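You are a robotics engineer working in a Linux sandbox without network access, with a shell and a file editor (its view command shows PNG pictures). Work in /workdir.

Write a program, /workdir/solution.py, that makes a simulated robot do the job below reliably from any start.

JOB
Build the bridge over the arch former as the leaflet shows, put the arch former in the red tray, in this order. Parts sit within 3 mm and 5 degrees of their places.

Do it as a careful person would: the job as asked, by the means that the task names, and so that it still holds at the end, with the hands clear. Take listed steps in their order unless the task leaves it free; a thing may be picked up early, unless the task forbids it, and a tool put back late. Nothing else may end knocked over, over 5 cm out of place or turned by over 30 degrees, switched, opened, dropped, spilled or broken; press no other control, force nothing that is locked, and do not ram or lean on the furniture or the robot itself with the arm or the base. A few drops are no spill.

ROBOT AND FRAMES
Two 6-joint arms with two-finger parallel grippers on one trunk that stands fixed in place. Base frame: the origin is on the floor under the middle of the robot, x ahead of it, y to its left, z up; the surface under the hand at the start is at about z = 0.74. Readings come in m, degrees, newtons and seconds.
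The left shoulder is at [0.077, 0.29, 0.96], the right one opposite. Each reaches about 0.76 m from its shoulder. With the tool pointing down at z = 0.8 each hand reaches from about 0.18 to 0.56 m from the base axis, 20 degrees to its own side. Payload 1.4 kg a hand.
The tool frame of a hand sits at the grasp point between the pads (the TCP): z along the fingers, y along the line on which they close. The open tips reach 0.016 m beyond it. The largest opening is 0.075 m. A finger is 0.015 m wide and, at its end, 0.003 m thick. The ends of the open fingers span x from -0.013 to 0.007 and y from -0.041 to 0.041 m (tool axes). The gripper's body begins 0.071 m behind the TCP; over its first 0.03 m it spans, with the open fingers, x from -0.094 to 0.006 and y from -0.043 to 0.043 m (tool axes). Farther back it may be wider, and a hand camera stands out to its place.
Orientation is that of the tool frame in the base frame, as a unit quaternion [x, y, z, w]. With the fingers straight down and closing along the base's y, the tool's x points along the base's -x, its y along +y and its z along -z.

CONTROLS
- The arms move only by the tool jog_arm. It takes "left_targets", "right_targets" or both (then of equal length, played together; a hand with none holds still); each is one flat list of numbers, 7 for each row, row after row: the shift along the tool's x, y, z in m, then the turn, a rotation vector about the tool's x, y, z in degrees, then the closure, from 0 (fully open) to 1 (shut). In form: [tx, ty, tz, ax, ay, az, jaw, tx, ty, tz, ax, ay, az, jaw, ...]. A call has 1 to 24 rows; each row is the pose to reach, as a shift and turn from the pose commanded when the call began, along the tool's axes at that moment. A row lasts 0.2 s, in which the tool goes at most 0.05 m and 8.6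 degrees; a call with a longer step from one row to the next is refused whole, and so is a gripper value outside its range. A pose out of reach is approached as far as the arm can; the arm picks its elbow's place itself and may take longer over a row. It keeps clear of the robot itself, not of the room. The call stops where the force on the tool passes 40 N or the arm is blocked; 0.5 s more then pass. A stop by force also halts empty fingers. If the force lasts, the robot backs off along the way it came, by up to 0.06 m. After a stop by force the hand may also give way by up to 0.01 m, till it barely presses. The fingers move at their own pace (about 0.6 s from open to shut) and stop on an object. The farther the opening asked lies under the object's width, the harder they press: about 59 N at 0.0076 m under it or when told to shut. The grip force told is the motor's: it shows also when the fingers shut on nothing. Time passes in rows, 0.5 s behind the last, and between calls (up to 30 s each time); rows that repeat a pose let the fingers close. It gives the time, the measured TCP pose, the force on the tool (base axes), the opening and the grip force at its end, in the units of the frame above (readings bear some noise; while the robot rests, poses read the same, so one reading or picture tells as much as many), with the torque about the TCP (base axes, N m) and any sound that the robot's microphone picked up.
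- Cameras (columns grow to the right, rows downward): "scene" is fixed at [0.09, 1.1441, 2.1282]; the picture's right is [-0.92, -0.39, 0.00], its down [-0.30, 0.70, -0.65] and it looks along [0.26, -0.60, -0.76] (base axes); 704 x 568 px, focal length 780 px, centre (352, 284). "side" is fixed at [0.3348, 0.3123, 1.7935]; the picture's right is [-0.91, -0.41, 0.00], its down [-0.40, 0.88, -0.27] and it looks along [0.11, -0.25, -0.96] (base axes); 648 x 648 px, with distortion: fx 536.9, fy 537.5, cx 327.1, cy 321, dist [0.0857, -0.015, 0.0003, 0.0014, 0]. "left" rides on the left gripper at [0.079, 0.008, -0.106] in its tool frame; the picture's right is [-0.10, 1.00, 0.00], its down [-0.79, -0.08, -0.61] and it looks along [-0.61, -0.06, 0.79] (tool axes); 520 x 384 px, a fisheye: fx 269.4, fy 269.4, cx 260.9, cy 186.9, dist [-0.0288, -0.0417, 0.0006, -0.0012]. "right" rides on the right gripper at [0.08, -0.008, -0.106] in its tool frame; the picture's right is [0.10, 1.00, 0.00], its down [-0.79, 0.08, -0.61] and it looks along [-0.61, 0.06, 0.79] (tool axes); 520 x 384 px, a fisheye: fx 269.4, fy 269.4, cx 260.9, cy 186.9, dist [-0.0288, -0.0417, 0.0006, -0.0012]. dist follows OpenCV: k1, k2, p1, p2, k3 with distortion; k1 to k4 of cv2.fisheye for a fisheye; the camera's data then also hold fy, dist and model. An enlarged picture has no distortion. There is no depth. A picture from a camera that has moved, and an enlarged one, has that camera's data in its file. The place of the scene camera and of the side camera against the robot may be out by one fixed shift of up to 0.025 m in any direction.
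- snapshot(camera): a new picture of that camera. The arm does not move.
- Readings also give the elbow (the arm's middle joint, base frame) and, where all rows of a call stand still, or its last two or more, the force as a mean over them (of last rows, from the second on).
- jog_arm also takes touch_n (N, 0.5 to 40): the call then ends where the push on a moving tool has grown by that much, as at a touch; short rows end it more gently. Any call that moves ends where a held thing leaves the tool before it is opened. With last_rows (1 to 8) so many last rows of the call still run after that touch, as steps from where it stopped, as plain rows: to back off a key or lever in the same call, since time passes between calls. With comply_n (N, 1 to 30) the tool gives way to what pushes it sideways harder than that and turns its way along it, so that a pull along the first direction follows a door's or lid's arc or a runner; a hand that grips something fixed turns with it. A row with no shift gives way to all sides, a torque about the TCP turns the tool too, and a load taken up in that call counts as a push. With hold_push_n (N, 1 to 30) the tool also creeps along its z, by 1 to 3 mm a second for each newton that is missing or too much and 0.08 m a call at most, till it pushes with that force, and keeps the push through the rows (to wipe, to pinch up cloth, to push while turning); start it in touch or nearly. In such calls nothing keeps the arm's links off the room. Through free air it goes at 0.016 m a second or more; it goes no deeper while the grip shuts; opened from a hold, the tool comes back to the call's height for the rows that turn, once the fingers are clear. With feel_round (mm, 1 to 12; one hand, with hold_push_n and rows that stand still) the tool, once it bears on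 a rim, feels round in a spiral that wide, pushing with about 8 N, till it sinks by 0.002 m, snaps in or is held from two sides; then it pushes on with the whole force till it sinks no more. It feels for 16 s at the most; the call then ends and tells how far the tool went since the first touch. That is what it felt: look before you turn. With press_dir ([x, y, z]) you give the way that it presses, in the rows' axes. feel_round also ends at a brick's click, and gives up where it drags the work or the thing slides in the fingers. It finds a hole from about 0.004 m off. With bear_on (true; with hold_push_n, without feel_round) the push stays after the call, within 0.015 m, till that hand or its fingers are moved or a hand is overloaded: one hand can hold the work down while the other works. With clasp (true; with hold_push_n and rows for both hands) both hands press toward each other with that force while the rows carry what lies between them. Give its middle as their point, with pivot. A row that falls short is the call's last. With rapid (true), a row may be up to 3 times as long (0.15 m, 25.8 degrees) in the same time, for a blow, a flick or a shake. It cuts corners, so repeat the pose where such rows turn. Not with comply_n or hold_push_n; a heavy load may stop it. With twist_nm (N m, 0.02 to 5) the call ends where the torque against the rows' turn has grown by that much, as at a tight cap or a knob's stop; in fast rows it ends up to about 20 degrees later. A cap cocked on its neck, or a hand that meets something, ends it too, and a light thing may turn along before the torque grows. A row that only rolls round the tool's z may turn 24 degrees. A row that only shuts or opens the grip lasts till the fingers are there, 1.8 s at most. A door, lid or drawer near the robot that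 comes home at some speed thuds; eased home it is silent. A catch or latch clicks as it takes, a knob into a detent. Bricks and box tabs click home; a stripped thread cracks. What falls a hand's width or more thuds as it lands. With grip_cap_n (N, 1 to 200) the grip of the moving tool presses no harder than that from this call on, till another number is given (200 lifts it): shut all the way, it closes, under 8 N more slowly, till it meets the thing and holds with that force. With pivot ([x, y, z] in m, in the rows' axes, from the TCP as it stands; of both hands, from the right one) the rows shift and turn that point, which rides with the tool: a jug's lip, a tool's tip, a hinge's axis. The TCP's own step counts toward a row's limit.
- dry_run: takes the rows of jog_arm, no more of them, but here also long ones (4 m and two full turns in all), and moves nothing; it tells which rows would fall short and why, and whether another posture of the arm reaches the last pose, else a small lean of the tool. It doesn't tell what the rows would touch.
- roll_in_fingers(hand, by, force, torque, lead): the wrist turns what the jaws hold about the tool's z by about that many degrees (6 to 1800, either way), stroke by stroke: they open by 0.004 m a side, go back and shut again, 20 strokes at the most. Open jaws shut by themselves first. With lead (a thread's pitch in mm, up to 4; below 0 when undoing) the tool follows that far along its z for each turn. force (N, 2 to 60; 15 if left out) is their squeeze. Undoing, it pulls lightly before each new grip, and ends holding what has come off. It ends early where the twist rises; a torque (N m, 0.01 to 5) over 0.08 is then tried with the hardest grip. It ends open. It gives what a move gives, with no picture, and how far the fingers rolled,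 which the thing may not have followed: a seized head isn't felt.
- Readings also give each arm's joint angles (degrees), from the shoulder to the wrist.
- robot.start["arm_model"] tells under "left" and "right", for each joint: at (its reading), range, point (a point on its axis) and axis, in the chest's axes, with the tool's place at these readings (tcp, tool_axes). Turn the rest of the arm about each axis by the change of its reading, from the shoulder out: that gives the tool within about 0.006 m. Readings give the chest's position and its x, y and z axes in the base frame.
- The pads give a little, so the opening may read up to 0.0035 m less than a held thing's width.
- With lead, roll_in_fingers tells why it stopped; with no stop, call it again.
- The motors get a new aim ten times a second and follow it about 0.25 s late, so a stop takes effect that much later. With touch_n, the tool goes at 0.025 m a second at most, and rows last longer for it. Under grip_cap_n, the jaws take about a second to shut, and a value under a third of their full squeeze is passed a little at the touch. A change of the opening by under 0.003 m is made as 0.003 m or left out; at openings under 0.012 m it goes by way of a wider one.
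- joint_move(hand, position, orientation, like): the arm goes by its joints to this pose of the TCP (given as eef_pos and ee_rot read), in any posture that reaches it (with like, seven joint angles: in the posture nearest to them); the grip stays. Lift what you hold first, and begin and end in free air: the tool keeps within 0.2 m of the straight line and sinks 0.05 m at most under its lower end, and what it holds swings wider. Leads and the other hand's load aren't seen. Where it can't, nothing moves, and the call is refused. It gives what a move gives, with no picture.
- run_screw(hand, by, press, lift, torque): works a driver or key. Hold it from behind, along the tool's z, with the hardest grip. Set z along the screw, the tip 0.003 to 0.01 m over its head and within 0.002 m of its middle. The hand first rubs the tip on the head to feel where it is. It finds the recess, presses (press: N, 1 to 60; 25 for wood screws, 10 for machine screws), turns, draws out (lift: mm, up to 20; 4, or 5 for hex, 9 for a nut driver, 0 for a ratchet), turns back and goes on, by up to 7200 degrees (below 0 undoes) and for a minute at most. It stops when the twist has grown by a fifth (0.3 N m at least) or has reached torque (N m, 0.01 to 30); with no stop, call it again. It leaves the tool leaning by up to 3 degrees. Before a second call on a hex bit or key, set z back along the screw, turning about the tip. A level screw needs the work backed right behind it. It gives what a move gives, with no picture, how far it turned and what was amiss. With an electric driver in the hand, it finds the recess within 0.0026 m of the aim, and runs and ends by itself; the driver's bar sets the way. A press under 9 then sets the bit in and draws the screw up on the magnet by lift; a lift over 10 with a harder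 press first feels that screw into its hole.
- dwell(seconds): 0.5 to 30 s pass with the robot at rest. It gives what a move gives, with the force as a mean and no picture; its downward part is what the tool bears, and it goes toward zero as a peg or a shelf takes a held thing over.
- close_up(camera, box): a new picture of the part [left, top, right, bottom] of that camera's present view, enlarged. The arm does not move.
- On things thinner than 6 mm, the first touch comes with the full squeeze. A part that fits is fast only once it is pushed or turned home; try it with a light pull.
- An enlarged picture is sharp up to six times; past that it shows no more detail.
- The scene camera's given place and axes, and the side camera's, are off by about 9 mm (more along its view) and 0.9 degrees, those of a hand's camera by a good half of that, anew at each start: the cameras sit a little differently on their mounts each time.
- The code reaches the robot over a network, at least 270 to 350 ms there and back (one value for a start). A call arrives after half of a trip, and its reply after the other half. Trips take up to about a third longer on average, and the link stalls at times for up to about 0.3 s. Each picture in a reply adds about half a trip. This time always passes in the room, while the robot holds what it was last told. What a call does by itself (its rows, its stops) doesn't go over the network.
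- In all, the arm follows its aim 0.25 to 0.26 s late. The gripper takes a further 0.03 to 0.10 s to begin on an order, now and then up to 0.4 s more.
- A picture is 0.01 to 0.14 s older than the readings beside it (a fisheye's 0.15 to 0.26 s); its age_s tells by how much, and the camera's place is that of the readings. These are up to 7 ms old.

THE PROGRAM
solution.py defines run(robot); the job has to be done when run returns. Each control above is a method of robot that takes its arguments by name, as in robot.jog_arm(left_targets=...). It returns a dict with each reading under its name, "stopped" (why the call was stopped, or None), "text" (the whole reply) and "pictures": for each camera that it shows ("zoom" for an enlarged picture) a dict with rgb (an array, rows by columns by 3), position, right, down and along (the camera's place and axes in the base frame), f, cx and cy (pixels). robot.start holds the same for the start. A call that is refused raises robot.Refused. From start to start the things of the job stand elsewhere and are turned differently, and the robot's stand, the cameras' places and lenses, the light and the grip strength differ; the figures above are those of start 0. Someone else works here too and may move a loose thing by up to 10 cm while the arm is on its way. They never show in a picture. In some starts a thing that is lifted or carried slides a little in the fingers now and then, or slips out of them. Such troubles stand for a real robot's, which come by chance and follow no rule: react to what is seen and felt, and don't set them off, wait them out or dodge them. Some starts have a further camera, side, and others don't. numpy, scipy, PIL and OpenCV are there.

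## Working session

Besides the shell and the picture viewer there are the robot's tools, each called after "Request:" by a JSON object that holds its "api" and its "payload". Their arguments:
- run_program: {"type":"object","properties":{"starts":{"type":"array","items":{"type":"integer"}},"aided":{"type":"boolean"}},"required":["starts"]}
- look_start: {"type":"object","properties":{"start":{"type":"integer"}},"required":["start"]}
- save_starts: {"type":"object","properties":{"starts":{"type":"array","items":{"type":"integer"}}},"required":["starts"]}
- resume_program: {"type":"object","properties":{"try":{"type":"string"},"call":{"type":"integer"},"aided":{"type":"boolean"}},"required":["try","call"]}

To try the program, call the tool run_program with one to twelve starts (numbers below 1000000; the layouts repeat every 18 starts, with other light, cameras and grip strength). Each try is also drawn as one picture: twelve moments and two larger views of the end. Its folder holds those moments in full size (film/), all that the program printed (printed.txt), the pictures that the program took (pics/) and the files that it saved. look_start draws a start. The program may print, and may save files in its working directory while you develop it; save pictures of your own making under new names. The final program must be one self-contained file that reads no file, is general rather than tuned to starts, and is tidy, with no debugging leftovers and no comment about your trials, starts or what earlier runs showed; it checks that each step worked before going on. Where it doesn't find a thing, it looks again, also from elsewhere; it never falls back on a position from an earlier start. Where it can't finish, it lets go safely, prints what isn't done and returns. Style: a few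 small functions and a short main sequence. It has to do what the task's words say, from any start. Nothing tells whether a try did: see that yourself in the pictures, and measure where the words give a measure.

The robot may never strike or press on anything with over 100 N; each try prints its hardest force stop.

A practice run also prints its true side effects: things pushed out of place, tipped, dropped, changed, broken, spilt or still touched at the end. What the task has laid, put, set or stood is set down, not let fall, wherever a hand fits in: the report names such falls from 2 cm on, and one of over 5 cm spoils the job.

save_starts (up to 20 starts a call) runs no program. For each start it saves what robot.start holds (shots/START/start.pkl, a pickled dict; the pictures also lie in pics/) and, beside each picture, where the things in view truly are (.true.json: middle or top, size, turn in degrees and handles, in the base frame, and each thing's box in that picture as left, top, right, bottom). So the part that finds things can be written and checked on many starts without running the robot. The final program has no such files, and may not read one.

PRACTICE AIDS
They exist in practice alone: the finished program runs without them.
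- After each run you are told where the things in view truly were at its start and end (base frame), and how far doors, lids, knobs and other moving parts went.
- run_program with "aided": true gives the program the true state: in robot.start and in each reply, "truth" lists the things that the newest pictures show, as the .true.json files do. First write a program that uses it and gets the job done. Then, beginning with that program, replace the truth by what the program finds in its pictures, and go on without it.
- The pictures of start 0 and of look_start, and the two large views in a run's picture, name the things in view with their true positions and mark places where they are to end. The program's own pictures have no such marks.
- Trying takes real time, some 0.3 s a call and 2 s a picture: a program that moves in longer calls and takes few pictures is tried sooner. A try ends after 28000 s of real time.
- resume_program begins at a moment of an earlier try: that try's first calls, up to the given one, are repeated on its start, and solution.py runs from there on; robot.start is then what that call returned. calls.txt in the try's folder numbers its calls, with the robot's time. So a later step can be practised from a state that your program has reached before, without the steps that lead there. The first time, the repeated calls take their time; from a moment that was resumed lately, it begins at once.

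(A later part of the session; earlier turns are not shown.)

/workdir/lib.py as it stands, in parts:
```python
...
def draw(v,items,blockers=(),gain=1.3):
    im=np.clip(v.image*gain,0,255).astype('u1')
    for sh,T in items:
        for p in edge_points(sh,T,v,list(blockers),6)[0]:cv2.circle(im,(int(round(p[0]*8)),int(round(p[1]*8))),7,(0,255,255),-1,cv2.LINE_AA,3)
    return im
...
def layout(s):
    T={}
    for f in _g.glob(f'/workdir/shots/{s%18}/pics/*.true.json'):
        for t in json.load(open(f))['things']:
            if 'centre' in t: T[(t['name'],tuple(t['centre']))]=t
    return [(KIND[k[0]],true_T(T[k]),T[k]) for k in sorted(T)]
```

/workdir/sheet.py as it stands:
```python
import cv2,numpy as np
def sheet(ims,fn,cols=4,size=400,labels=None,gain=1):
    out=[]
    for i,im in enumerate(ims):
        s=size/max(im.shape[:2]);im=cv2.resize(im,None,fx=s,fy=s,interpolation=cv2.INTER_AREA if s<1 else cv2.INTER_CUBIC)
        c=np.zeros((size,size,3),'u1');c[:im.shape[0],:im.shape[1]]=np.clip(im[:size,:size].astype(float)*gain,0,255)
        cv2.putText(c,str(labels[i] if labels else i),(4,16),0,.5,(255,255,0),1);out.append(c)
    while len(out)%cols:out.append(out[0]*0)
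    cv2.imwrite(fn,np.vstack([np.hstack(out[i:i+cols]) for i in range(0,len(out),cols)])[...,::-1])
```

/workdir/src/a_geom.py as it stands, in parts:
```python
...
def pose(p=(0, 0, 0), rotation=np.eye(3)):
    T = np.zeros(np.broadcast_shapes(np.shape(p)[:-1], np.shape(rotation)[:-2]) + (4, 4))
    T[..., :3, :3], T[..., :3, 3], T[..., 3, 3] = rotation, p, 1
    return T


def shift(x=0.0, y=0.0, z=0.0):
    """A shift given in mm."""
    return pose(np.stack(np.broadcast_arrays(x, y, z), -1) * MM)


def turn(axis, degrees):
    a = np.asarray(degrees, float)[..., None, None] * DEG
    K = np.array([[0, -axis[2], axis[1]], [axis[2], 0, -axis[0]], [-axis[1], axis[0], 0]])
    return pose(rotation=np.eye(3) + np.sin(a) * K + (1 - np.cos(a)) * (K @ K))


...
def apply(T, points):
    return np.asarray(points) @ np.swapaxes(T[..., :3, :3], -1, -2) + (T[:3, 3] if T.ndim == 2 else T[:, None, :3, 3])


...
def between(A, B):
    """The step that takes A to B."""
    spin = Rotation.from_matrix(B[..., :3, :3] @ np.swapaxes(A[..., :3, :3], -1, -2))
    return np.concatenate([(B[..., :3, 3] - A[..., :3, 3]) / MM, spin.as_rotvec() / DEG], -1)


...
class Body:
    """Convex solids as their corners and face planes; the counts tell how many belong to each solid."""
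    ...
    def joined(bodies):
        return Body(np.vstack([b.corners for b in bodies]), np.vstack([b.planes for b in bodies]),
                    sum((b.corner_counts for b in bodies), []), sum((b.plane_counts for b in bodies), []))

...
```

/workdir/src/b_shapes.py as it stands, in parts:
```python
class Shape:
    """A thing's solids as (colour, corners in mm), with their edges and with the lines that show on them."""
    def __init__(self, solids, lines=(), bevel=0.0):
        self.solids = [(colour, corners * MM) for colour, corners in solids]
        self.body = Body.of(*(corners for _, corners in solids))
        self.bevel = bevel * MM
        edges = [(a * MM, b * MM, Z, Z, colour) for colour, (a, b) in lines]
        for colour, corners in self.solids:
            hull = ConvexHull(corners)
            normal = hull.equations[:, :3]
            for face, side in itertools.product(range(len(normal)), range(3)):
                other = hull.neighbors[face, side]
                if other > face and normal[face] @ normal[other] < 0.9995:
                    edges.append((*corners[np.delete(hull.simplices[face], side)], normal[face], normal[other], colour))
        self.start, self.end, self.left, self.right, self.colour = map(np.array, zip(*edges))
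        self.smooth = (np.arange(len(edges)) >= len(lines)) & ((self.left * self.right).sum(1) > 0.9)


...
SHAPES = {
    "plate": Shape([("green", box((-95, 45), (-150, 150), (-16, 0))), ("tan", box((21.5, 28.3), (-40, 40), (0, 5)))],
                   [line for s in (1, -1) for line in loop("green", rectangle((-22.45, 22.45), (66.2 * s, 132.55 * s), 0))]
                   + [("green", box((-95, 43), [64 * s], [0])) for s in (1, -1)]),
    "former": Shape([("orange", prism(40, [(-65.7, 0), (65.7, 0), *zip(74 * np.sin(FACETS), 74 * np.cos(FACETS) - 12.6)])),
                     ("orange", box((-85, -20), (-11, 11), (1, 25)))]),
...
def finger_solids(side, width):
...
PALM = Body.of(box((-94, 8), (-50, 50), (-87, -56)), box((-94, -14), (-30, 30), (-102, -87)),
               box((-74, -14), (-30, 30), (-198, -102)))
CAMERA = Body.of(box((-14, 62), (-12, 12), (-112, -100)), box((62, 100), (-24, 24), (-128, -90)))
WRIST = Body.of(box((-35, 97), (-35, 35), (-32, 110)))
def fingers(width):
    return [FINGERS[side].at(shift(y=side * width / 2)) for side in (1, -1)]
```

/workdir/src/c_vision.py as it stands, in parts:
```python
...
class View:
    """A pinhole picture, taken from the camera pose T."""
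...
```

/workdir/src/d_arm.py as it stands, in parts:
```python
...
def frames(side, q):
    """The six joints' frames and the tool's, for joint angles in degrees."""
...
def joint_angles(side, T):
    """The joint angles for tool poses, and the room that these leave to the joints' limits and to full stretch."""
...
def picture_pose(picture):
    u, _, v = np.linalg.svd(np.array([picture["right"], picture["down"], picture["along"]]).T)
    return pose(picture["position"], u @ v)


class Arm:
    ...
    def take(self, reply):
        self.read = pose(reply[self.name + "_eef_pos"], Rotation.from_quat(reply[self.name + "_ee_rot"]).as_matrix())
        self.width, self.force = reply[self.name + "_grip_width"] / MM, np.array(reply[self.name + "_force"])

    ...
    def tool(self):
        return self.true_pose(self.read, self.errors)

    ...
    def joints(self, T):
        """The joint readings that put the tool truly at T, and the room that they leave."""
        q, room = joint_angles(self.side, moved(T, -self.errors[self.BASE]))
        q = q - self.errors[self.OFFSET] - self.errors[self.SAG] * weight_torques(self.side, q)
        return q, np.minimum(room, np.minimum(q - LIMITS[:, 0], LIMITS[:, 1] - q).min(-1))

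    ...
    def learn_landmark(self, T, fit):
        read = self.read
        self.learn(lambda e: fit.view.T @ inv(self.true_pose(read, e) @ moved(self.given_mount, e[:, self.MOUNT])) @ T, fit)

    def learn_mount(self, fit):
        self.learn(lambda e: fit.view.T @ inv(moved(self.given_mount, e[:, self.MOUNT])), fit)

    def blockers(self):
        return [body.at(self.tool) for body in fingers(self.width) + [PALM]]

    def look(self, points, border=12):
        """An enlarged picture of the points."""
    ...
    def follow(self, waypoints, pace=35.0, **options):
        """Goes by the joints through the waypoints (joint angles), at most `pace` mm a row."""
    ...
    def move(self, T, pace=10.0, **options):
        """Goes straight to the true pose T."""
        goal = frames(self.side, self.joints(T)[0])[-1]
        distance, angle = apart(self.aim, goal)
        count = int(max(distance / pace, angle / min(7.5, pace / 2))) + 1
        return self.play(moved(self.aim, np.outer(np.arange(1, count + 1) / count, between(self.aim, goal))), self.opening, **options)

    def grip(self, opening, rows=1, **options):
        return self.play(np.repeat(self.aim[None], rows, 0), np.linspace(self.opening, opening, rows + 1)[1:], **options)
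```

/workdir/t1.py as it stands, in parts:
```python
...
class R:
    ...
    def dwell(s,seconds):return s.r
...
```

View /workdir/pics/v.png

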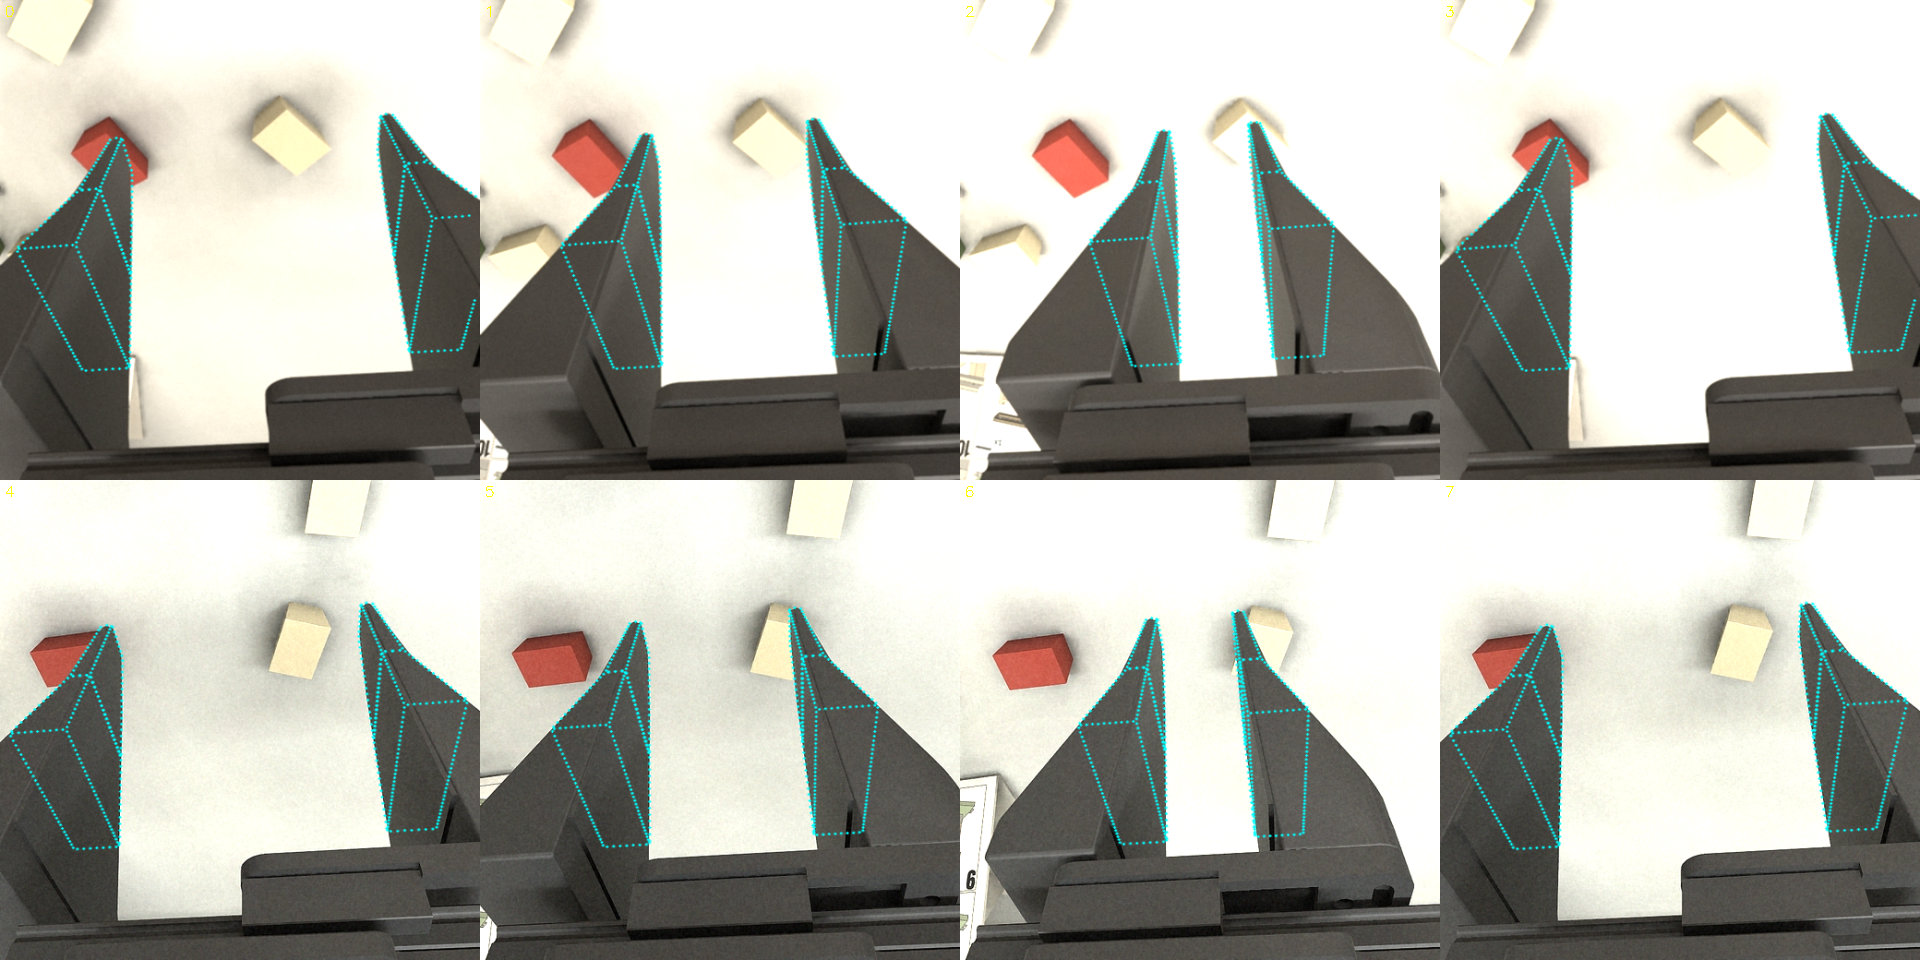

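```bash
cd /workdir && python3 - <<'E'
s=open('src/b_shapes.py').read()
s+='''

def finger_outline(width):
    """The lines that bound the fingers in the hand camera's picture."""
    lines = []
    for side in (1, -1):
        tip, middle = finger_solids(side, width)[:2]
        path = [middle[7], tip[7], tip[3], tip[2], tip[0], middle[4]]
        lines += [("", pair) for pair in zip(path, path[1:])]
    return Shape([("", box((-94, 8), (-50, 50), (-87, -56)))], lines)
'''
open('src/b_shapes.py','w').write(s)
E
cat > exp.py <<'E'
from lib import *
PLATES={0:(580,50),1:(530,50),9:(480,0),5:(630,0),6:(630,50),11:(580,-50)}
START=int(os.getcwd().split('start')[-1]) if 'start' in os.getcwd() else 0
ims=[]
def hand_body(arm,T,width):
    q=arm.joints(T)[0];F=frames(arm.side,q)
    return Body.joined([b.at(T) for b in fingers(width)+[PALM,CAMERA]]+[WRIST.at(F[3]@shift(z=-74))])
TABLE=Body.of(box((0,1200),(-900,900),(640,740)))
def goto(arm,T,**k):
    r=arm.follow([arm.joints(T)[0]],**k)
    if r:print('STOP',r)
def setup(robot,names=('left','right'),n=5):
    arms={h:Arm(robot,h) for h in('left','right')}
    P=shift(*PLATES[START%18],756)
    park=lambda a:goto(a,shift(300,430*a.side,1000)@DOWN)
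    for a in arms.values():park(a)
    for h in names:
        a=arms[h]
        for w in(75,45):
            a.grip(w);sh=finger_outline(a.width)
            v=a.look(apply(a.tool,box((-40,6),(-45,45),(-25,16))*MM));v.T=a.mount
            f=Fit(sh,np.eye(4),v,(np.sqrt(a.covariance[15,15])+.3,.5));a.learn_mount(f);print('finger',round(f.score,2),a.errors[15:])
        a.grip(75)
        for i,(dx,dy,z,lean,yaw,roll) in enumerate([(-130,0,180,15,0,0),(-110,30,160,25,-60,0),(-70,-20,150,20,-80,30),(-110,0,150,40,-20,-15),(-80,60,160,20,70,10)][:n]):
            for back in range(0,200,10):
                T=P@shift(dx-back,dy*a.side,z)@turn(X,-a.side*roll)@turn(Y,-lean)@turn(Z,-a.side*yaw)@DOWN
                if a.joints(T)[1]>8:break
            goto(a,T);a.grip(75)
            v=a.look(apply(P,box((-95,45),(-150,150),[0])*MM))
            f=Fit(SHAPES['plate'],P,v,(20,4) if i==0 else (6,1.5),a.blockers());print('plate',round(f.score,2),f.count,between(P,f.T))
            if f.score>.5:a.learn_landmark(P,f)
        print(a.errors);park(a)
    return arms,P
def see(a,kind,T,spread,extra=(),keep=True):
    sh=SHAPES[kind];v=a.look(apply(T,sh.body.corners),25);bl=a.blockers()+list(extra)
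    f=Fit(sh,T,v,spread,bl)
    if keep:ims.append(draw(v,[(sh,f.T)],bl))
    return f
def grasp(anchor,t,mu,flip,adv=0,lat=0):
    return shift(*anchor)@turn(X,t)@turn(Z,90*flip)@DOWN@turn(X,mu)@shift(lat,0,-16+adv)
def save(): 
    for i in range(0,len(ims),20):sheet(ims[i:i+20],f'sheet{i//20}.png',5,380)
E
cat > solution.py <<'E'
import sys;sys.path.insert(0,'/workdir')
from exp import *
def run(robot):
    var=START//18
    h='left' if var<2 else 'right'
    arms,P=setup(robot,[h]);a=arms[h]
    L=layout(START);kind='stone' if var<2 else 'abutment'
    parts=[[k,T] for k,T,_ in L]
    tests={0:[(0,0,200,11),(0,15,200,11),(0,15,15,11),(0,22,200,11),(0,22,15,11),(0,15,6,11)],
           1:[(30,15,200,13),(-35,15,200,13),(30,15,15,13),(-35,15,15,13),(30,22,30,13),(-40,22,30,13)],
           2:[(0,0,200,22),(0,15,200,28),(0,15,15,28),(0,22,200,26),(0,22,15,26)],
           3:[(30,15,200,29),(-35,15,200,27),(30,15,15,29),(-35,15,15,27),(30,0,200,25)]}[var]
    for t,mu,cap,z in tests:
        best=None
        for p in parts:
            if p[0]!=kind:continue
            others=Body.joined([TABLE,SHAPES['plate'].body.at(P)]+[SHAPES[o[0]].body.at(o[1]) for o in parts if o is not p])
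            for flip in(1,-1):
              for sm in(1,-1):
                G=grasp((0,0,z),-t*flip,mu*sm,flip,0,2)
                T=p[1]@G;room=min(a.joints(T)[1],a.joints(shift(z=50)@T)[1]);gap=hand_body(a,T,66).gap(others)
                s=min(room/3,gap)
                if best is None or s>best[0]:best=(s,p,G)
        s,p,G=best;print('== test',t,mu,cap,'score',round(s,1),'cam dir',(p[1]@G)[:3,0])
        if s<1.5:continue
        goto(a,shift(z=130)@p[1]@G if a.joints(shift(z=130)@p[1]@G)[1]>0 else shift(-40,0,130)@p[1]@G);a.move(shift(z=50)@p[1]@G);a.grip(66)
        f=see(a,kind,p[1],(6,6,3,1,1,4));print('seen',round(f.score,2),between(p[1],f.T));T=f.T
        print(a.move(shift(z=8)@T@G,6),a.move(T@G,3))
        f=see(a,kind,T,(2,1),keep=False);H0=inv(a.tool)@f.T;print('before',round(f.score,2),between(inv(G),H0))
        a.grip(0,grip_cap_n=cap);print('width',a.width)
        f=see(a,kind,a.tool@H0,(3,6));H=inv(a.tool)@f.T;print('closed',round(f.score,2),between(H0,H))
        a.move(shift(z=25)@a.tool,6)
        for w in(0,5,25):
            if w:a.take(robot.dwell(seconds=w))
            f=see(a,kind,a.tool@H,(2,4),keep=w==25);H=inv(a.tool)@f.T;print('held',w,round(f.score,2),between(H0,H),round(a.width,2))
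        flat=T.copy();a.move(shift(z=1.5)@T@inv(H),4);a.grip(66,grip_cap_n=200)
        a.move(shift(z=50)@a.tool,8)
        f=see(a,kind,T,(4,4,2,1,1,4),keep=False);print('left at',round(f.score,2),between(T,f.T));p[1]=shift(z=740-f.T[2,3]*1000)@f.T
        U=shift(z=80)@a.tool;goto(a,U if a.joints(U)[1]>0 else shift(-40)@U)
    save()
E
```

```text
(no output)
```

Request:
{"api": "run_program", "payload": {"starts": [0,18,36,54]}}

```text
start 0: the program ran to its end; ended at 282 s after 107 calls; force stops 1, the hardest at 45 N; side effects: none; picture: runs/006_start0/film.png
truly, at the start (base frame, m): abutment block middle [0.388, -0.18, 0.764], turned 25.0 degrees; abutment block middle [0.43, -0.383, 0.764], turned -35.0 degrees; arch stone middle [0.386, 0.244, 0.753], turned -57.0 degrees; arch stone middle [0.429, 0.312, 0.753], turned -131.0 degrees; arch stone middle [0.332, 0.369, 0.753], turned -120.0 degrees; arch stone middle [0.371, 0.506, 0.753], turned -178.0 degrees; arch stone middle [0.618, 0.242, 0.753], turned 16.0 degrees; arch stone middle [0.525, 0.444, 0.753], turned 131.0 degrees; keystone middle [0.531, 0.32, 0.753], turned -64.0 degrees; bridge pier middle [0.597, -0.127, 0.772], turned 142.0 degrees; bridge pier middle [0.437, -0.256, 0.772], turned -99.0 degrees; road deck middle [0.377, 0.026, 0.749], turned 96.0 degrees; model lamp post middle [0.518, -0.144, 0.77], turned -129.0 degrees; arch former middle [0.525, 0.012, 0.786], turned 170.0 degrees; red tray top [0.59, -0.285, 0.744], turned -90.0 degrees; red tray middle [0.59, -0.285, 0.752], turned -90.0 degrees
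truly, at the end (base frame, m): abutment block middle [0.388, -0.18, 0.764], turned 25.0 degrees; abutment block middle [0.43, -0.383, 0.764], turned -35.0 degrees; arch stone middle [0.386, 0.244, 0.753], turned -57.0 degrees; arch stone middle [0.429, 0.312, 0.753], turned -131.0 degrees; arch stone middle [0.332, 0.369, 0.753], turned -120.0 degrees; arch stone middle [0.366, 0.5, 0.753], turned -176.0 degrees; arch stone middle [0.618, 0.242, 0.753], turned 16.0 degrees; arch stone middle [0.525, 0.444, 0.753], turned 131.0 degrees; keystone middle [0.531, 0.32, 0.753], turned -64.0 degrees; bridge pier middle [0.597, -0.127, 0.772], turned 142.0 degrees; bridge pier middle [0.437, -0.256, 0.772], turned -99.0 degrees; road deck middle [0.377, 0.026, 0.749], turned 96.0 degrees; model lamp post middle [0.518, -0.144, 0.77], turned -129.0 degrees; arch former middle [0.525, 0.012, 0.786], turned 170.0 degrees; red tray top [0.59, -0.285, 0.744], turned -90.0 degrees; red tray middle [0.59, -0.285, 0.752], turned -90.0 degrees
 3.71 -0.    6.22 -0.08  0.15  0.05]
finger 0.54 [ 3.7   0.    6.21 -0.01  0.15  0.  ]
plate 0.74 422 [ -3.22   5.81 -10.87   0.38   1.1   -0.41]
plate 0.72 453 [ 2.3  -5.88 -2.08 -0.16  0.17 -0.04]
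plate 0.72 361 [ -0.95 -12.9    0.16  -0.29  -0.17  -0.5 ]
plate 0.7 382 [ 2.32  1.58  0.73 -0.08 -0.11 -0.39]
plate 0.63 604 [-3.88  3.59 -1.29  0.15  0.22  0.14]
[-2.44  2.21  7.91  0.76 -2.08  1.5  -1.85  0.98  1.27  0.    0.06  0.13  0.4   1.53  0.    0.53 -4.13  8.16  0.07  0.08  0.12]
== test 0 0 200 score 11.0 cam dir [-0.5  -0.87 -0.  ]
seen 0.71 [-1.75 -0.89 -2.8   0.5  -0.06 -0.21]
None None
before 0.7 [28.49 20.92 20.55  0.05  3.5  -1.44]
width 0.0
closed 0.69 [ 1.36 -0.46 -0.17  0.28  0.54  0.03]
held 0 0.04 [ 1.04 -0.62 -0.82  0.97  0.85 -1.57] 0.0
held 5 0.04 [ 0.81 -0.19 -0.03  2.33  1.35 -1.47] 0.0
held 25 0.03 [ 1.06  2.17  0.58  2.38  1.67 -0.91] 0.0
left at 0.87 [ 0.88  0.81 -0.36  0.47 -0.06  0.  ]
== test 0 15 200 score 1.8 cam dir [-0.5  -0.86 -0.02]
seen 0.78 [ 0.55 -2.77 -2.63 -0.5   0.12  0.08]
None None
before 0.73 [28.23 24.74 14.04  0.3   3.59 -2.61]
width 0.0
closed 0.74 [-0.03 -0.09 -0.24  0.07 -0.11  0.01]
held 0 0.03 [ 0.87 -0.44 -0.97 -0.32 -0.75 -1.2 ] 0.0
held 5 0.03 [ 1.2   1.87 -1.22  0.85 -0.81  0.18] 0.0
held 25 0.03 [ 1.33  2.08 -1.57  0.53 -0.81 -1.74] 0.0
left at 0.79 [ 0.58 -0.19  0.6   0.18 -0.3  -0.08]
== test 0 15 15 score 1.7 cam dir [-1.   -0.03 -0.  ]
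seen 0.75 [-3.17 -4.34 -0.25  0.98  1.06 -0.41]
None None
before 0.82 [37.53 -6.02 34.5   3.47  1.31 -2.  ]
width 0.0
closed 0.79 [ 0.57 -0.49 -1.2   0.07  0.12 -0.02]
held 0 0.03 [ 1.98 -1.   -0.67 -0.27  0.11 -0.59] 0.0
held 5 0.03 [ 2.29 -0.66 -1.1  -1.01 -2.92 -2.28] 0.0
held 25 0.03 [ 3.08  0.11 -1.45 -0.38 -2.46 -1.53] 0.0
left at 0.82 [ 2.54  2.06  0.44  0.37 -0.05 -0.25]
== test 0 22 200 score -1.8 cam dir [-1.   -0.02  0.02]
== test 0 22 15 score -1.8 cam dir [-1.   -0.02  0.02]
== test 0 15 6 score 2.4 cam dir [-1.   -0.02  0.02]
seen 0.8 [-1.65 -3.63 -2.74 -0.52 -0.2   0.18]
stopped in row 5 (left hand): the force on the tool passed its limit at 45 N (the readings are from after the stop); the commanded pose is now the measured one None
before 0.31 [30.   -4.65  4.19  0.44  6.27 -2.47]
width 0.0
closed 0.19 [ 2.19  4.57  4.88  8.1   0.31 -1.5 ]
held 0 0.11 [ 5.47  4.24  5.35  8.19 -3.21 -1.74] 0.0
held 5 0.14 [ 7.91  1.47  3.46  7.71 -1.05 -3.17] 0.0
held 25 0.17 [ 7.8   0.98  4.46  9.46 -0.71 -1.17] 0.0
left at 0.82 [-4.83 -5.03  2.42 -0.24 -0.44  2.16]

start 18: the program ran to its end; ended at 154 s after 67 calls; force stops 0; side effects: none; picture: runs/006_start18/film.png
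truly, at the start (base frame, m): abutment block middle [0.388, -0.18, 0.764], turned 25.0 degrees; abutment block middle [0.43, -0.383, 0.764], turned -35.0 degrees; arch stone middle [0.386, 0.244, 0.753], turned -57.0 degrees; arch stone middle [0.429, 0.312, 0.753], turned -131.0 degrees; arch stone middle [0.332, 0.369, 0.753], turned -120.0 degrees; arch stone middle [0.371, 0.506, 0.753], turned -178.0 degrees; arch stone middle [0.618, 0.242, 0.753], turned 16.0 degrees; arch stone middle [0.525, 0.444, 0.753], turned 131.0 degrees; keystone middle [0.531, 0.32, 0.753], turned -64.0 degrees; bridge pier middle [0.597, -0.127, 0.772], turned 142.0 degrees; bridge pier middle [0.437, -0.256, 0.772], turned -99.0 degrees; road deck middle [0.377, 0.026, 0.749], turned 96.0 degrees; model lamp post middle [0.518, -0.144, 0.77], turned -129.0 degrees; arch former middle [0.525, 0.012, 0.786], turned 170.0 degrees; red tray top [0.59, -0.285, 0.744], turned -90.0 degrees; red tray middle [0.59, -0.285, 0.752], turned -90.0 degrees
truly, at the end (base frame, m): abutment block middle [0.388, -0.18, 0.764], turned 25.0 degrees; abutment block middle [0.43, -0.383, 0.764], turned -35.0 degrees; arch stone middle [0.364, 0.255, 0.753], turned -57.0 degrees; arch stone middle [0.433, 0.292, 0.753], turned -118.0 degrees; arch stone middle [0.332, 0.369, 0.753], turned -120.0 degrees; arch stone middle [0.371, 0.506, 0.753], turned -178.0 degrees; arch stone middle [0.618, 0.242, 0.753], turned 16.0 degrees; arch stone middle [0.525, 0.444, 0.753], turned 131.0 degrees; keystone middle [0.556, 0.312, 0.753], turned -48.0 degrees; bridge pier middle [0.597, -0.127, 0.772], turned 142.0 degrees; bridge pier middle [0.437, -0.256, 0.772], turned -99.0 degrees; road deck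 middle [0.377, 0.026, 0.749], turned 96.0 degrees; model lamp post middle [0.518, -0.144, 0.77], turned -129.0 degrees; arch former middle [0.525, 0.012, 0.786], turned 170.0 degrees; red tray top [0.59, -0.285, 0.744], turned -90.0 degrees; red tray middle [0.59, -0.285, 0.752], turned -90.0 degrees
finger 0.12 [ 1.92  0.    2.97  0.09  0.07 -0.06]
finger 0.59 [-33.03  -0.64  28.99  -0.18  -1.55  -0.17]
plate 0.77 328 [ 50.79  -1.28 -15.55   0.26  -0.62  -0.22]
plate 0.43 344 [ -3.81  -4.07 -16.08   0.82  -1.14   0.43]
plate 0.21 301 [ 3.61  1.86 -2.52  0.59 -0.23 -1.11]
plate 0.24 267 [-2.93 -0.75 13.15 -0.23 -0.35 -1.03]
plate 0.19 505 [  3.85  -4.41 -14.74  -0.3    2.28   0.13]
[-28.02   5.77   0.02   1.65  -1.25   0.44   2.99  -0.3    1.94   0.    -0.14   0.02   0.02   0.     0.   -31.91   0.22  28.72  -0.21  -1.78  -0.22]
== test 30 15 200 score 2.5 cam dir [0.43 0.75 0.5 ]
seen 0.11 [ 0.14 -4.15  0.16  0.06 -0.23  0.2 ]
None None
before 0.1 [-26.16 -10.15  14.64  -0.71  -3.66   0.45]
width 0.0
closed 0.06 [-1.45  0.26 -1.66  0.19  1.35  1.17]
held 0 0.05 [-2.05 -0.01 -2.46  1.5   1.12  1.06] 0.0
held 5 0.05 [-2.19 -0.35 -2.5   1.69  0.92  1.8 ] 0.0
held 25 0.05 [-2.37 -0.61 -2.8   2.01  0.89  3.09] 0.0
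left at 0.19 [ 4.49  2.65  1.36  0.06 -0.27  4.66]
== test -35 15 200 score 1.0 cam dir [-0.34 -0.74 -0.58]
== test 30 15 15 score 2.5 cam dir [0.57 0.65 0.5 ]
seen 0.09 [-4.62  0.33  0.1   0.03 -0.03 -1.5 ]
None None
before 0.16 [-22.96  -4.7    2.34   1.46  -2.65  -1.34]
width 0.0
closed 0.33 [ 0.4   1.49  0.41 -4.29  3.62 -2.72]
held 0 0.08 [-0.08  0.35  1.67 -6.59  7.21 -3.48] 0.0
held 5 0.08 [-0.23  0.61  1.92 -6.77  5.47 -2.93] 0.0
held 25 0.07 [-0.35  0.5   1.58 -6.33  4.35 -2.18] 0.0
left at 0.06 [-0.69 -5.63  0.24  0.12 -0.09  0.14]
== test -35 15 15 score 1.0 cam dir [-0.34 -0.74 -0.58]
== test 30 22 30 score -0.9 cam dir [-0.37 -0.79  0.49]
== test -40 22 30 score -2.3 cam dir [-0.32 -0.69 -0.65]

start 36: the program ran to its end; ended at 336 s after 128 calls; force stops 1, the hardest at 45 N; side effects: none; picture: runs/006_start36/film.png
truly, at the start (base frame, m): abutment block middle [0.388, -0.18, 0.764], turned 25.0 degrees; abutment block middle [0.43, -0.383, 0.764], turned -35.0 degrees; arch stone middle [0.386, 0.244, 0.753], turned -57.0 degrees; arch stone middle [0.429, 0.312, 0.753], turned -131.0 degrees; arch stone middle [0.332, 0.369, 0.753], turned -120.0 degrees; arch stone middle [0.371, 0.506, 0.753], turned -178.0 degrees; arch stone middle [0.618, 0.242, 0.753], turned 16.0 degrees; arch stone middle [0.525, 0.444, 0.753], turned 131.0 degrees; keystone middle [0.531, 0.32, 0.753], turned -64.0 degrees; bridge pier middle [0.597, -0.127, 0.772], turned 142.0 degrees; bridge pier middle [0.437, -0.256, 0.772], turned -99.0 degrees; road deck middle [0.377, 0.026, 0.749], turned 96.0 degrees; model lamp post middle [0.518, -0.144, 0.77], turned -129.0 degrees; arch former middle [0.525, 0.012, 0.786], turned 170.0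 degrees; red tray top [0.59, -0.285, 0.744], turned -90.0 degrees; red tray middle [0.59, -0.285, 0.752], turned -90.0 degrees
truly, at the end (base frame, m): abutment block middle [0.387, -0.196, 0.764], turned 28.0 degrees; abutment block middle [0.457, -0.401, 0.764], turned -20.0 degrees; arch stone middle [0.386, 0.244, 0.753], turned -57.0 degrees; arch stone middle [0.429, 0.312, 0.753], turned -131.0 degrees; arch stone middle [0.332, 0.369, 0.753], turned -120.0 degrees; arch stone middle [0.371, 0.506, 0.753], turned -178.0 degrees; arch stone middle [0.618, 0.242, 0.753], turned 16.0 degrees; arch stone middle [0.525, 0.444, 0.753], turned 131.0 degrees; keystone middle [0.531, 0.32, 0.753], turned -64.0 degrees; bridge pier middle [0.597, -0.127, 0.772], turned 142.0 degrees; bridge pier middle [0.437, -0.256, 0.772], turned -99.0 degrees; road deck middle [0.375, 0.079, 0.749], turned 105.0 degrees; model lamp post middle [0.518, -0.144, 0.77], turned -129.0 degrees; arch former middle [0.561, 0.058, 0.786], turned 141.0 degrees; red tray top [0.59, -0.285, 0.744], turned -90.0 degrees; red tray middle [0.59, -0.285, 0.752], turned -90.0 degrees
7]
[ 4.59 -1.88 -6.42 -0.65 -0.11  1.65 -0.74 -2.16 -1.71  0.   -0.02 -0.01 -0.62 -0.65  0.   -2.21 -0.01 -4.72 -0.75 -0.01  0.12]
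== test 0 0 200 score 12.2 cam dir [-0.91 -0.42 -0.  ]
seen 0.7 [-3.31 -1.87 -0.77 -0.08  0.5   0.72]
None None
before 0.64 [ 55.07 -62.51 -41.37  10.47   9.14  -6.52]
width 0.0
closed 0.15 [ 7.02 -4.14  0.92  1.51 13.36 -1.53]
held 0 0.06 [ 9.11 -2.9   2.61 -1.11 14.34 -1.64] 0.0
held 5 0.07 [ 9.63 -1.8   4.22 -1.64 16.18  0.69] 0.0
held 25 0.07 [11.25 -1.94  4.23 -3.14 19.46  1.98] 0.0
left at 0.0 [0. 0. 0. 0. 0. 0.]
== test 0 15 200 score 13.1 cam dir [-0.82  0.57 -0.  ]
seen 0.3 [ 4.97  4.39  1.87 -0.36  0.28 -0.41]
stopped in row 3 (right hand): the force on the tool passed its limit at 45 N (the readings are from after the stop); the commanded pose is now the measured one None
before 0.07 [ 3.35  3.99 -2.44 -0.66  0.38  0.7 ]
width 0.0
closed 0.07 [-1.9   1.83  1.05  1.02  5.81  6.5 ]
held 0 0.11 [-3.9   1.1   0.55  6.52  6.68  7.29] 0.0
held 5 0.12 [-4.91  1.    1.92  7.08  5.25  7.13] 0.0
held 25 0.13 [-6.09  1.38  3.44  6.99  5.44  7.44] 0.0
left at 0.1 [-4.3  -1.21  1.31  2.04 -0.54 -4.47]
== test 0 15 15 score 13.7 cam dir [-0.77  0.64  0.01]
seen 0.06 [-6.72 -9.04 -0.04  0.42  0.15  0.26]
None None
before 0.09 [ 4.8   4.51 -2.67 -2.09  1.13  0.26]
width 0.0
closed 0.19 [  0.85  -0.34  -1.49   3.26  -0.16 -19.27]
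held 0 0.3 [ -0.36   6.01   0.14   2.1    4.27 -18.92] 0.0
held 5 0.23 [ -0.16   3.03   3.7    4.81   7.27 -16.81] 0.0
held 25 0.25 [ -1.32   3.15   5.29   4.33   6.58 -17.24] 0.0
left at 0.07 [ 0.57  1.06  0.85  0.39 -0.05 -0.14]
== test 0 22 200 score 11.9 cam dir [-0.9  -0.43  0.01]
seen 0.66 [-0.86  0.78 -0.13 -0.46  0.14 -0.03]
None None
before 0.69 [ -4.14   1.56 -10.97  -1.34  -0.26   0.52]
width 46.3
closed 0.59 [ 0.4  -1.47  3.04  6.49 -0.34 -0.41]
held 0 0.63 [-0.06 -4.44  6.56 13.21 -0.96 -0.3 ] 44.5
held 5 0.65 [-0.08 -4.47  6.62 13.29 -0.96 -0.26] 44.5
held 25 0.63 [-0.05 -4.51  6.66 13.41 -0.9  -0.28] 44.5
left at 0.7 [-1.52 -6.52  0.59 -0.14  0.    1.72]
== test 0 22 15 score 12.2 cam dir [-0.89 -0.46  0.02]
seen 0.68 [-0.   -0.99 -0.15  0.15  0.04 -0.18]
None None
before 0.69 [ -3.98   1.5  -10.19  -1.48  -0.21   0.74]
width 48.9
closed 0.67 [ 0.64  0.56 -0.31  0.58 -0.13 -0.24]
held 0 0.67 [ 0.54 -3.3   5.74 11.27 -0.29 -0.2 ] 45.4
held 5 0.66 [ 0.54 -3.38  5.79 11.44 -0.27 -0.17] 45.4
held 25 0.66 [ 0.58 -3.41  5.82 11.49 -0.23 -0.2 ] 45.4
left at 0.71 [ 0.73 -8.32  0.72 -0.15 -0.07  1.16]

start 54: the program ran to its end; ended at 158 s after 67 calls; force stops 1, the hardest at 46 N; side effects: bridge tray was pushed out of place; picture: runs/006_start54/film.png
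truly, at the start (base frame, m): abutment block middle [0.388, -0.18, 0.764], turned 25.0 degrees; abutment block middle [0.43, -0.383, 0.764], turned -35.0 degrees; arch stone middle [0.386, 0.244, 0.753], turned -57.0 degrees; arch stone middle [0.429, 0.312, 0.753], turned -131.0 degrees; arch stone middle [0.332, 0.369, 0.753], turned -120.0 degrees; arch stone middle [0.371, 0.506, 0.753], turned -178.0 degrees; arch stone middle [0.618, 0.242, 0.753], turned 16.0 degrees; arch stone middle [0.525, 0.444, 0.753], turned 131.0 degrees; keystone middle [0.531, 0.32, 0.753], turned -64.0 degrees; bridge pier middle [0.597, -0.127, 0.772], turned 142.0 degrees; bridge pier middle [0.437, -0.256, 0.772], turned -99.0 degrees; road deck middle [0.377, 0.026, 0.749], turned 96.0 degrees; model lamp post middle [0.518, -0.144, 0.77], turned -129.0 degrees; arch former middle [0.525, 0.012, 0.786], turned 170.0 degrees; red tray top [0.59, -0.285, 0.744], turned -90.0 degrees; red tray middle [0.59, -0.285, 0.752], turned -90.0 degrees
truly, at the end (base frame, m): abutment block middle [0.388, -0.18, 0.764], turned 25.0 degrees; abutment block middle [0.443, -0.416, 0.764], turned -25.0 degrees; arch stone middle [0.386, 0.244, 0.753], turned -57.0 degrees; arch stone middle [0.429, 0.312, 0.753], turned -131.0 degrees; arch stone middle [0.332, 0.369, 0.753], turned -120.0 degrees; arch stone middle [0.371, 0.506, 0.753], turned -178.0 degrees; arch stone middle [0.618, 0.242, 0.753], turned 16.0 degrees; arch stone middle [0.525, 0.444, 0.753], turned 131.0 degrees; keystone middle [0.531, 0.32, 0.753], turned -64.0 degrees; bridge pier middle [0.598, -0.125, 0.772], turned 146.0 degrees; bridge pier middle [0.34, -0.373, 0.772], turned 71.0 degrees; road deck middle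 [0.376, 0.027, 0.749], turned 96.0 degrees; model lamp post middle [0.403, 0.056, 0.757], turned -32.0 degrees; arch former middle [0.525, 0.012, 0.786], turned 170.0 degrees; red tray top [0.559, -0.222, 0.744], turned -28.0 degrees; red tray middle [0.559, -0.222, 0.752], turned -28.0 degrees
finger 0.39 [ 3.39  0.    5.63  0.08  0.14 -0.05]
finger 0.56 [ 3.39  0.    5.63  0.06  0.14 -0.03]
plate 0.75 445 [-3.78 -5.97  1.11 -1.3  -1.18 -1.3 ]
plate 0.75 452 [ 6.59 10.2   0.06  0.31  0.03 -0.12]
plate 0.77 477 [ 1.44  5.87  1.87  0.36 -0.39  0.04]
plate 0.67 264 [ 3.57 -1.64  2.31 -0.38  0.24 -0.27]
plate 0.74 514 [-1.19 -1.53 -1.22 -0.28 -0.12 -0.14]
[-1.81 -4.94  6.83 -0.33 -1.1   0.72 -0.86 -2.08 -0.99  0.    0.06  0.07  0.5   0.62  0.   -5.68 -1.14 11.79 -0.2  -0.28 -0.44]
== test 30 15 200 score -2.3 cam dir [-0.71  0.5   0.5 ]
== test -35 15 200 score 14.8 cam dir [-0.67  0.47 -0.57]
seen 0.69 [-1.27 -6.6  -0.22 -1.22  0.15  0.06]
None None
before 0.16 [  9.25 -71.83 -16.76   4.99   4.62 -10.84]
width 2.8
closed 0.34 [-3.39 -2.72 -2.67  2.57  4.94  4.05]
held 0 0.14 [-1.88 -0.71 -2.4   3.75  7.81  3.72] 2.8
held 5 0.16 [-0.86 -0.63 -3.39  3.23  7.98  3.13] 2.8
held 25 0.16 [-0.87 -1.11 -3.33  2.95  7.82  2.87] 2.8
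left at 0.0 [0. 0. 0. 0. 0. 0.]
== test 30 15 15 score -2.4 cam dir [-0.71  0.51  0.49]
== test -35 15 15 score 14.1 cam dir [-0.67  0.46 -0.58]
seen 0.13 [-9.76 -7.89 -0.53 -0.25 -0.65  3.06]
None stopped in row 3 (right hand): the force on the tool passed its limit at 46 N (the readings are from after the stop); the commanded pose is now the measured one
before 0.1 [ -0.94 -64.41  -3.39   2.33   2.02  -5.67]
width 0.0
closed 0.15 [-0.07  1.75  1.37 -3.65 -8.32 -1.74]
held 0 0.16 [ 2.41  3.37  1.17 -0.77 -6.12 -5.82] 0.0
held 5 0.17 [ 2.37  1.3   1.51  6.85 -3.68 -8.16] 0.0
held 25 0.19 [ 1.6   2.1   1.57  8.92 -1.25 -7.04] 0.0
left at 0.14 [ 3.38 -2.64  1.99 -0.82  0.19  2.87]
== test 30 0 200 score -3.4 cam dir [-0.78 -0.37  0.5 ]
```

```bash
cd /workdir && sed -i 's/edges = \[(a \* MM, b \* MM, Z, Z, colour)/edges = [(a * MM, b * MM, 0 * Z, 0 * Z, colour)/; s/self.smooth = (np.arange(len(edges)) >= len(lines)) & ((self.left \* self.right).sum(1) > 0.9)/self.smooth = (self.left * self.right).sum(1) > 0.9/' src/b_shapes.py && python3 - <<'E'
s=open('src/b_shapes.py').read()
s=s.replace('''Shape([("", box((-94, 8), (-50, 50), (-87, -56)))], lines)''','''Shape([("", box((-94, -74), (-15, 15), (-102, -87)))], lines)''')
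open('src/b_shapes.py','w').write(s)
E
cat >> exp.py <<'E'
_play=Arm.play
class Spy:
    def __init__(s,robot):s.r=robot;s.start=robot.start;s.last=None;s.Refused=robot.Refused
    def __getattr__(s,n):
        def f(**k):
            s.last=getattr(s.r,n)(**k);return s.last
        return f
def play(self,poses,openings,**o):
    for i in range(0,len(poses),24):
        r=_play(self,poses[i:i+24],np.broadcast_to(openings,len(poses))[i:i+24],**o)
        d=between(self.aim,self.read)
        if np.linalg.norm(d[:3])>3 or np.linalg.norm(d[3:])>1:
            print('LAG',d,len(poses),joint_angles(self.side,self.aim),[l for l in self.robot.last['text'].split('\n') if not l.startswith(('left_','right_','chest'))]);self.aim=self.read
        if r:return r
Arm.play=play
E
cat > solution.py <<'E'
import sys;sys.path.insert(0,'/workdir')
from exp import *
def run(robot):
    robot=Spy(robot)
    arms,P=setup(robot,['left']);a=arms['left']
    for d in(490,500,505,508,511,513,515,516):
        x=400
        while STRETCH-joint_angles(1,shift(x,200,900)@turn(Y,-20)@DOWN)[1]<d or x<450:x+=.2
        T=shift(x,200,900)@turn(Y,-20)@DOWN;a.follow([joint_angles(1,T)[0]],20);print(d,x,between(T,a.read),robot.last['left_joint angles'])
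    save()
E
python3 - <<'E'
from lib import *
C,st,data=pickle.load(open(f'runs/005_start1/data.pkl','rb'));ims=[]
for tag,h,r,z in [d for d in data if d[0]=='finger']:
    T=pose(r[h+'_eef_pos'],Rotation.from_quat(r[h+'_ee_rot']).as_matrix())
    v=View(z,inv(T)@picture_pose(z));sh=finger_outline(r[h+'_grip_width']*1000);f=Fit(sh,np.eye(4),v,(6,.7));print(f.score,f.count,between(np.eye(4),inv(f.T)@v.T@inv(v.T)));ims.append(draw(v,[(sh,f.T)],gain=1.8))
sheet(ims,'pics/v.png',4,480)
E
```

```text
0.7603150163267999 169 [-0.81  3.79 -1.01 -0.12 -0.54  0.11]
0.7414697659767207 177 [-0.85  3.57 -0.62 -0.24 -0.56  0.11]
0.6969878747543272 182 [-1.04  3.54 -0.35 -0.26 -0.65  0.07]
0.7577155347322374 170 [-0.85  3.64 -1.03 -0.06 -0.56  0.11]
0.7447215157673974 166 [ 5.38 -5.71  1.43 -0.27 -0.35 -0.55]
0.7314637075385471 175 [ 5.33 -5.75  1.44 -0.18 -0.35 -0.51]
0.6994444210840608 176 [ 5.49 -5.95  1.07  0.02 -0.34 -0.51]
0.7455652103015326 166 [ 5.84 -5.62  1.53 -0.23 -0.32 -0.5 ]
```

Request:
{"api": "run_program", "payload": {"starts": [0]}}

```text
start 0: the program ran to its end; ended at 53 s after 35 calls; force stops 0; side effects: none; picture: runs/007_start0/film.png
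truly, at the start (base frame, m): abutment block middle [0.388, -0.18, 0.764], turned 25.0 degrees; abutment block middle [0.43, -0.383, 0.764], turned -35.0 degrees; arch stone middle [0.386, 0.244, 0.753], turned -57.0 degrees; arch stone middle [0.429, 0.312, 0.753], turned -131.0 degrees; arch stone middle [0.332, 0.369, 0.753], turned -120.0 degrees; arch stone middle [0.371, 0.506, 0.753], turned -178.0 degrees; arch stone middle [0.618, 0.242, 0.753], turned 16.0 degrees; arch stone middle [0.525, 0.444, 0.753], turned 131.0 degrees; keystone middle [0.531, 0.32, 0.753], turned -64.0 degrees; bridge pier middle [0.597, -0.127, 0.772], turned 142.0 degrees; bridge pier middle [0.437, -0.256, 0.772], turned -99.0 degrees; road deck middle [0.377, 0.026, 0.749], turned 96.0 degrees; model lamp post middle [0.518, -0.144, 0.77], turned -129.0 degrees; arch former middle [0.525, 0.012, 0.786], turned 170.0 degrees; red tray top [0.59, -0.285, 0.744], turned -90.0 degrees; red tray middle [0.59, -0.285, 0.752], turned -90.0 degrees
truly, at the end (base frame, m): abutment block middle [0.388, -0.18, 0.764], turned 25.0 degrees; abutment block middle [0.43, -0.383, 0.764], turned -35.0 degrees; arch stone middle [0.386, 0.244, 0.753], turned -57.0 degrees; arch stone middle [0.429, 0.312, 0.753], turned -131.0 degrees; arch stone middle [0.332, 0.369, 0.753], turned -120.0 degrees; arch stone middle [0.371, 0.506, 0.753], turned -178.0 degrees; arch stone middle [0.618, 0.242, 0.753], turned 16.0 degrees; arch stone middle [0.525, 0.444, 0.753], turned 131.0 degrees; keystone middle [0.531, 0.32, 0.753], turned -64.0 degrees; bridge pier middle [0.597, -0.127, 0.772], turned 142.0 degrees; bridge pier middle [0.437, -0.256, 0.772], turned -99.0 degrees; road deck middle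 [0.377, 0.026, 0.749], turned 96.0 degrees; model lamp post middle [0.518, -0.144, 0.77], turned -129.0 degrees; arch former middle [0.525, 0.012, 0.786], turned 170.0 degrees; red tray top [0.59, -0.285, 0.744], turned -90.0 degrees; leaflet middle [0.855, 0.052, 0.873], turned -100.0 degrees
finger 0.78 [ 0.32 -1.43  1.34  0.23 -0.16  0.37]
finger 0.77 [ 0.31 -0.98  1.58  0.33 -0.2   0.5 ]
plate 0.74 425 [ 0.78  1.51 -3.78  0.12  0.68 -0.96]
plate 0.73 447 [ 0.5   0.14 -1.64  0.29  0.14  0.09]
LAG [19.6   4.37  1.28  4.26 -2.02 -1.71] 6 (array([ 35.22,  -0.82, 139.03,   8.58,  78.96, 123.06]), np.float64(-5.057511159379331)) ['time_s: 25.1', 'left hand out of reach, approached as far as the arm can: row 6 (row 6: joint 6 at its end (1 is at the shoulder); short by 0.02 m and 5.0 degrees)', "left joints allow a turn about the tool's z of: [240.0, 0.0]"]
plate 0.73 357 [-1.78 -3.98 -0.24 -0.09  0.18 -0.26]
plate 0.69 399 [ 0.84 -0.74  0.59 -0.15 -0.19 -0.29]
plate 0.67 626 [-0.88 -0.73 -0.38 -0.12  0.28 -0.03]
[-3.1   0.47  1.85  0.41 -0.97  0.48 -0.97  0.78  1.34  0.    0.05  0.05  0.14  0.94  0.    0.03 -1.05  1.29  0.32 -0.02  0.5 ]
LAG [ 0.61 -1.88 -2.75 -0.16  0.06 -0.34] 12 (array([-24.7 ,  10.12,  89.5 ,  81.31,  89.22, -25.62]), np.float64(6.687859673746743)) ['time_s: 40.0', "left joints allow a turn about the tool's z of: [90.0, -150.0]"]
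490 565.8000000000059 [-0.    2.    1.3  -0.02 -0.04  0.11] [11.3, 50.4, 0.0, 50.1, 59.9, 93.8, 10.7]
500 576.8000000000084 [ 1.3   1.4   1.7  -0.04 -0.17  0.23] [11.1, 55.0, 0.0, 41.7, 63.5, 93.8, 10.7]
505 582.2000000000096 [ 1.4   2.    0.4  -0.06 -0.15  0.34] [10.9, 57.6, 0.0, 37.0, 65.5, 93.8, 10.6]
508 585.4000000000103 [ 1.3   1.4   1.6  -0.06 -0.15  0.34] [10.9, 59.3, 0.0, 33.5, 67.3, 93.8, 10.7]
511 588.8000000000111 [ 0.9   1.5   1.4   0.05 -0.15  0.36] [10.9, 61.7, 0.0, 29.0, 69.5, 93.8, 10.6]
LAG [ 1.    2.    2.2   0.05 -0.15  0.36] 1 (array([10.98, 63.23, 26.28, 70.83, 93.73, 10.33]), np.float64(-0.16213039907506754)) ['time_s: 50.3', "left joints allow a turn about the tool's z of: [130.0, -110.0]"]
513 591.0000000000116 [ 1.    2.    2.2   0.05 -0.15  0.36] [10.8, 63.8, 0.0, 24.8, 71.7, 93.8, 10.5]
515 593.2000000000121 [-0.2   0.5  -1.5   0.11 -0.04  0.02] [10.9, 64.6, 0.0, 23.9, 71.8, 93.8, 10.3]
516 594.2000000000123 [-0.    0.    0.    0.   -0.28  0.  ] [10.9, 65.7, 0.0, 21.4, 73.0, 93.8, 10.3]
```

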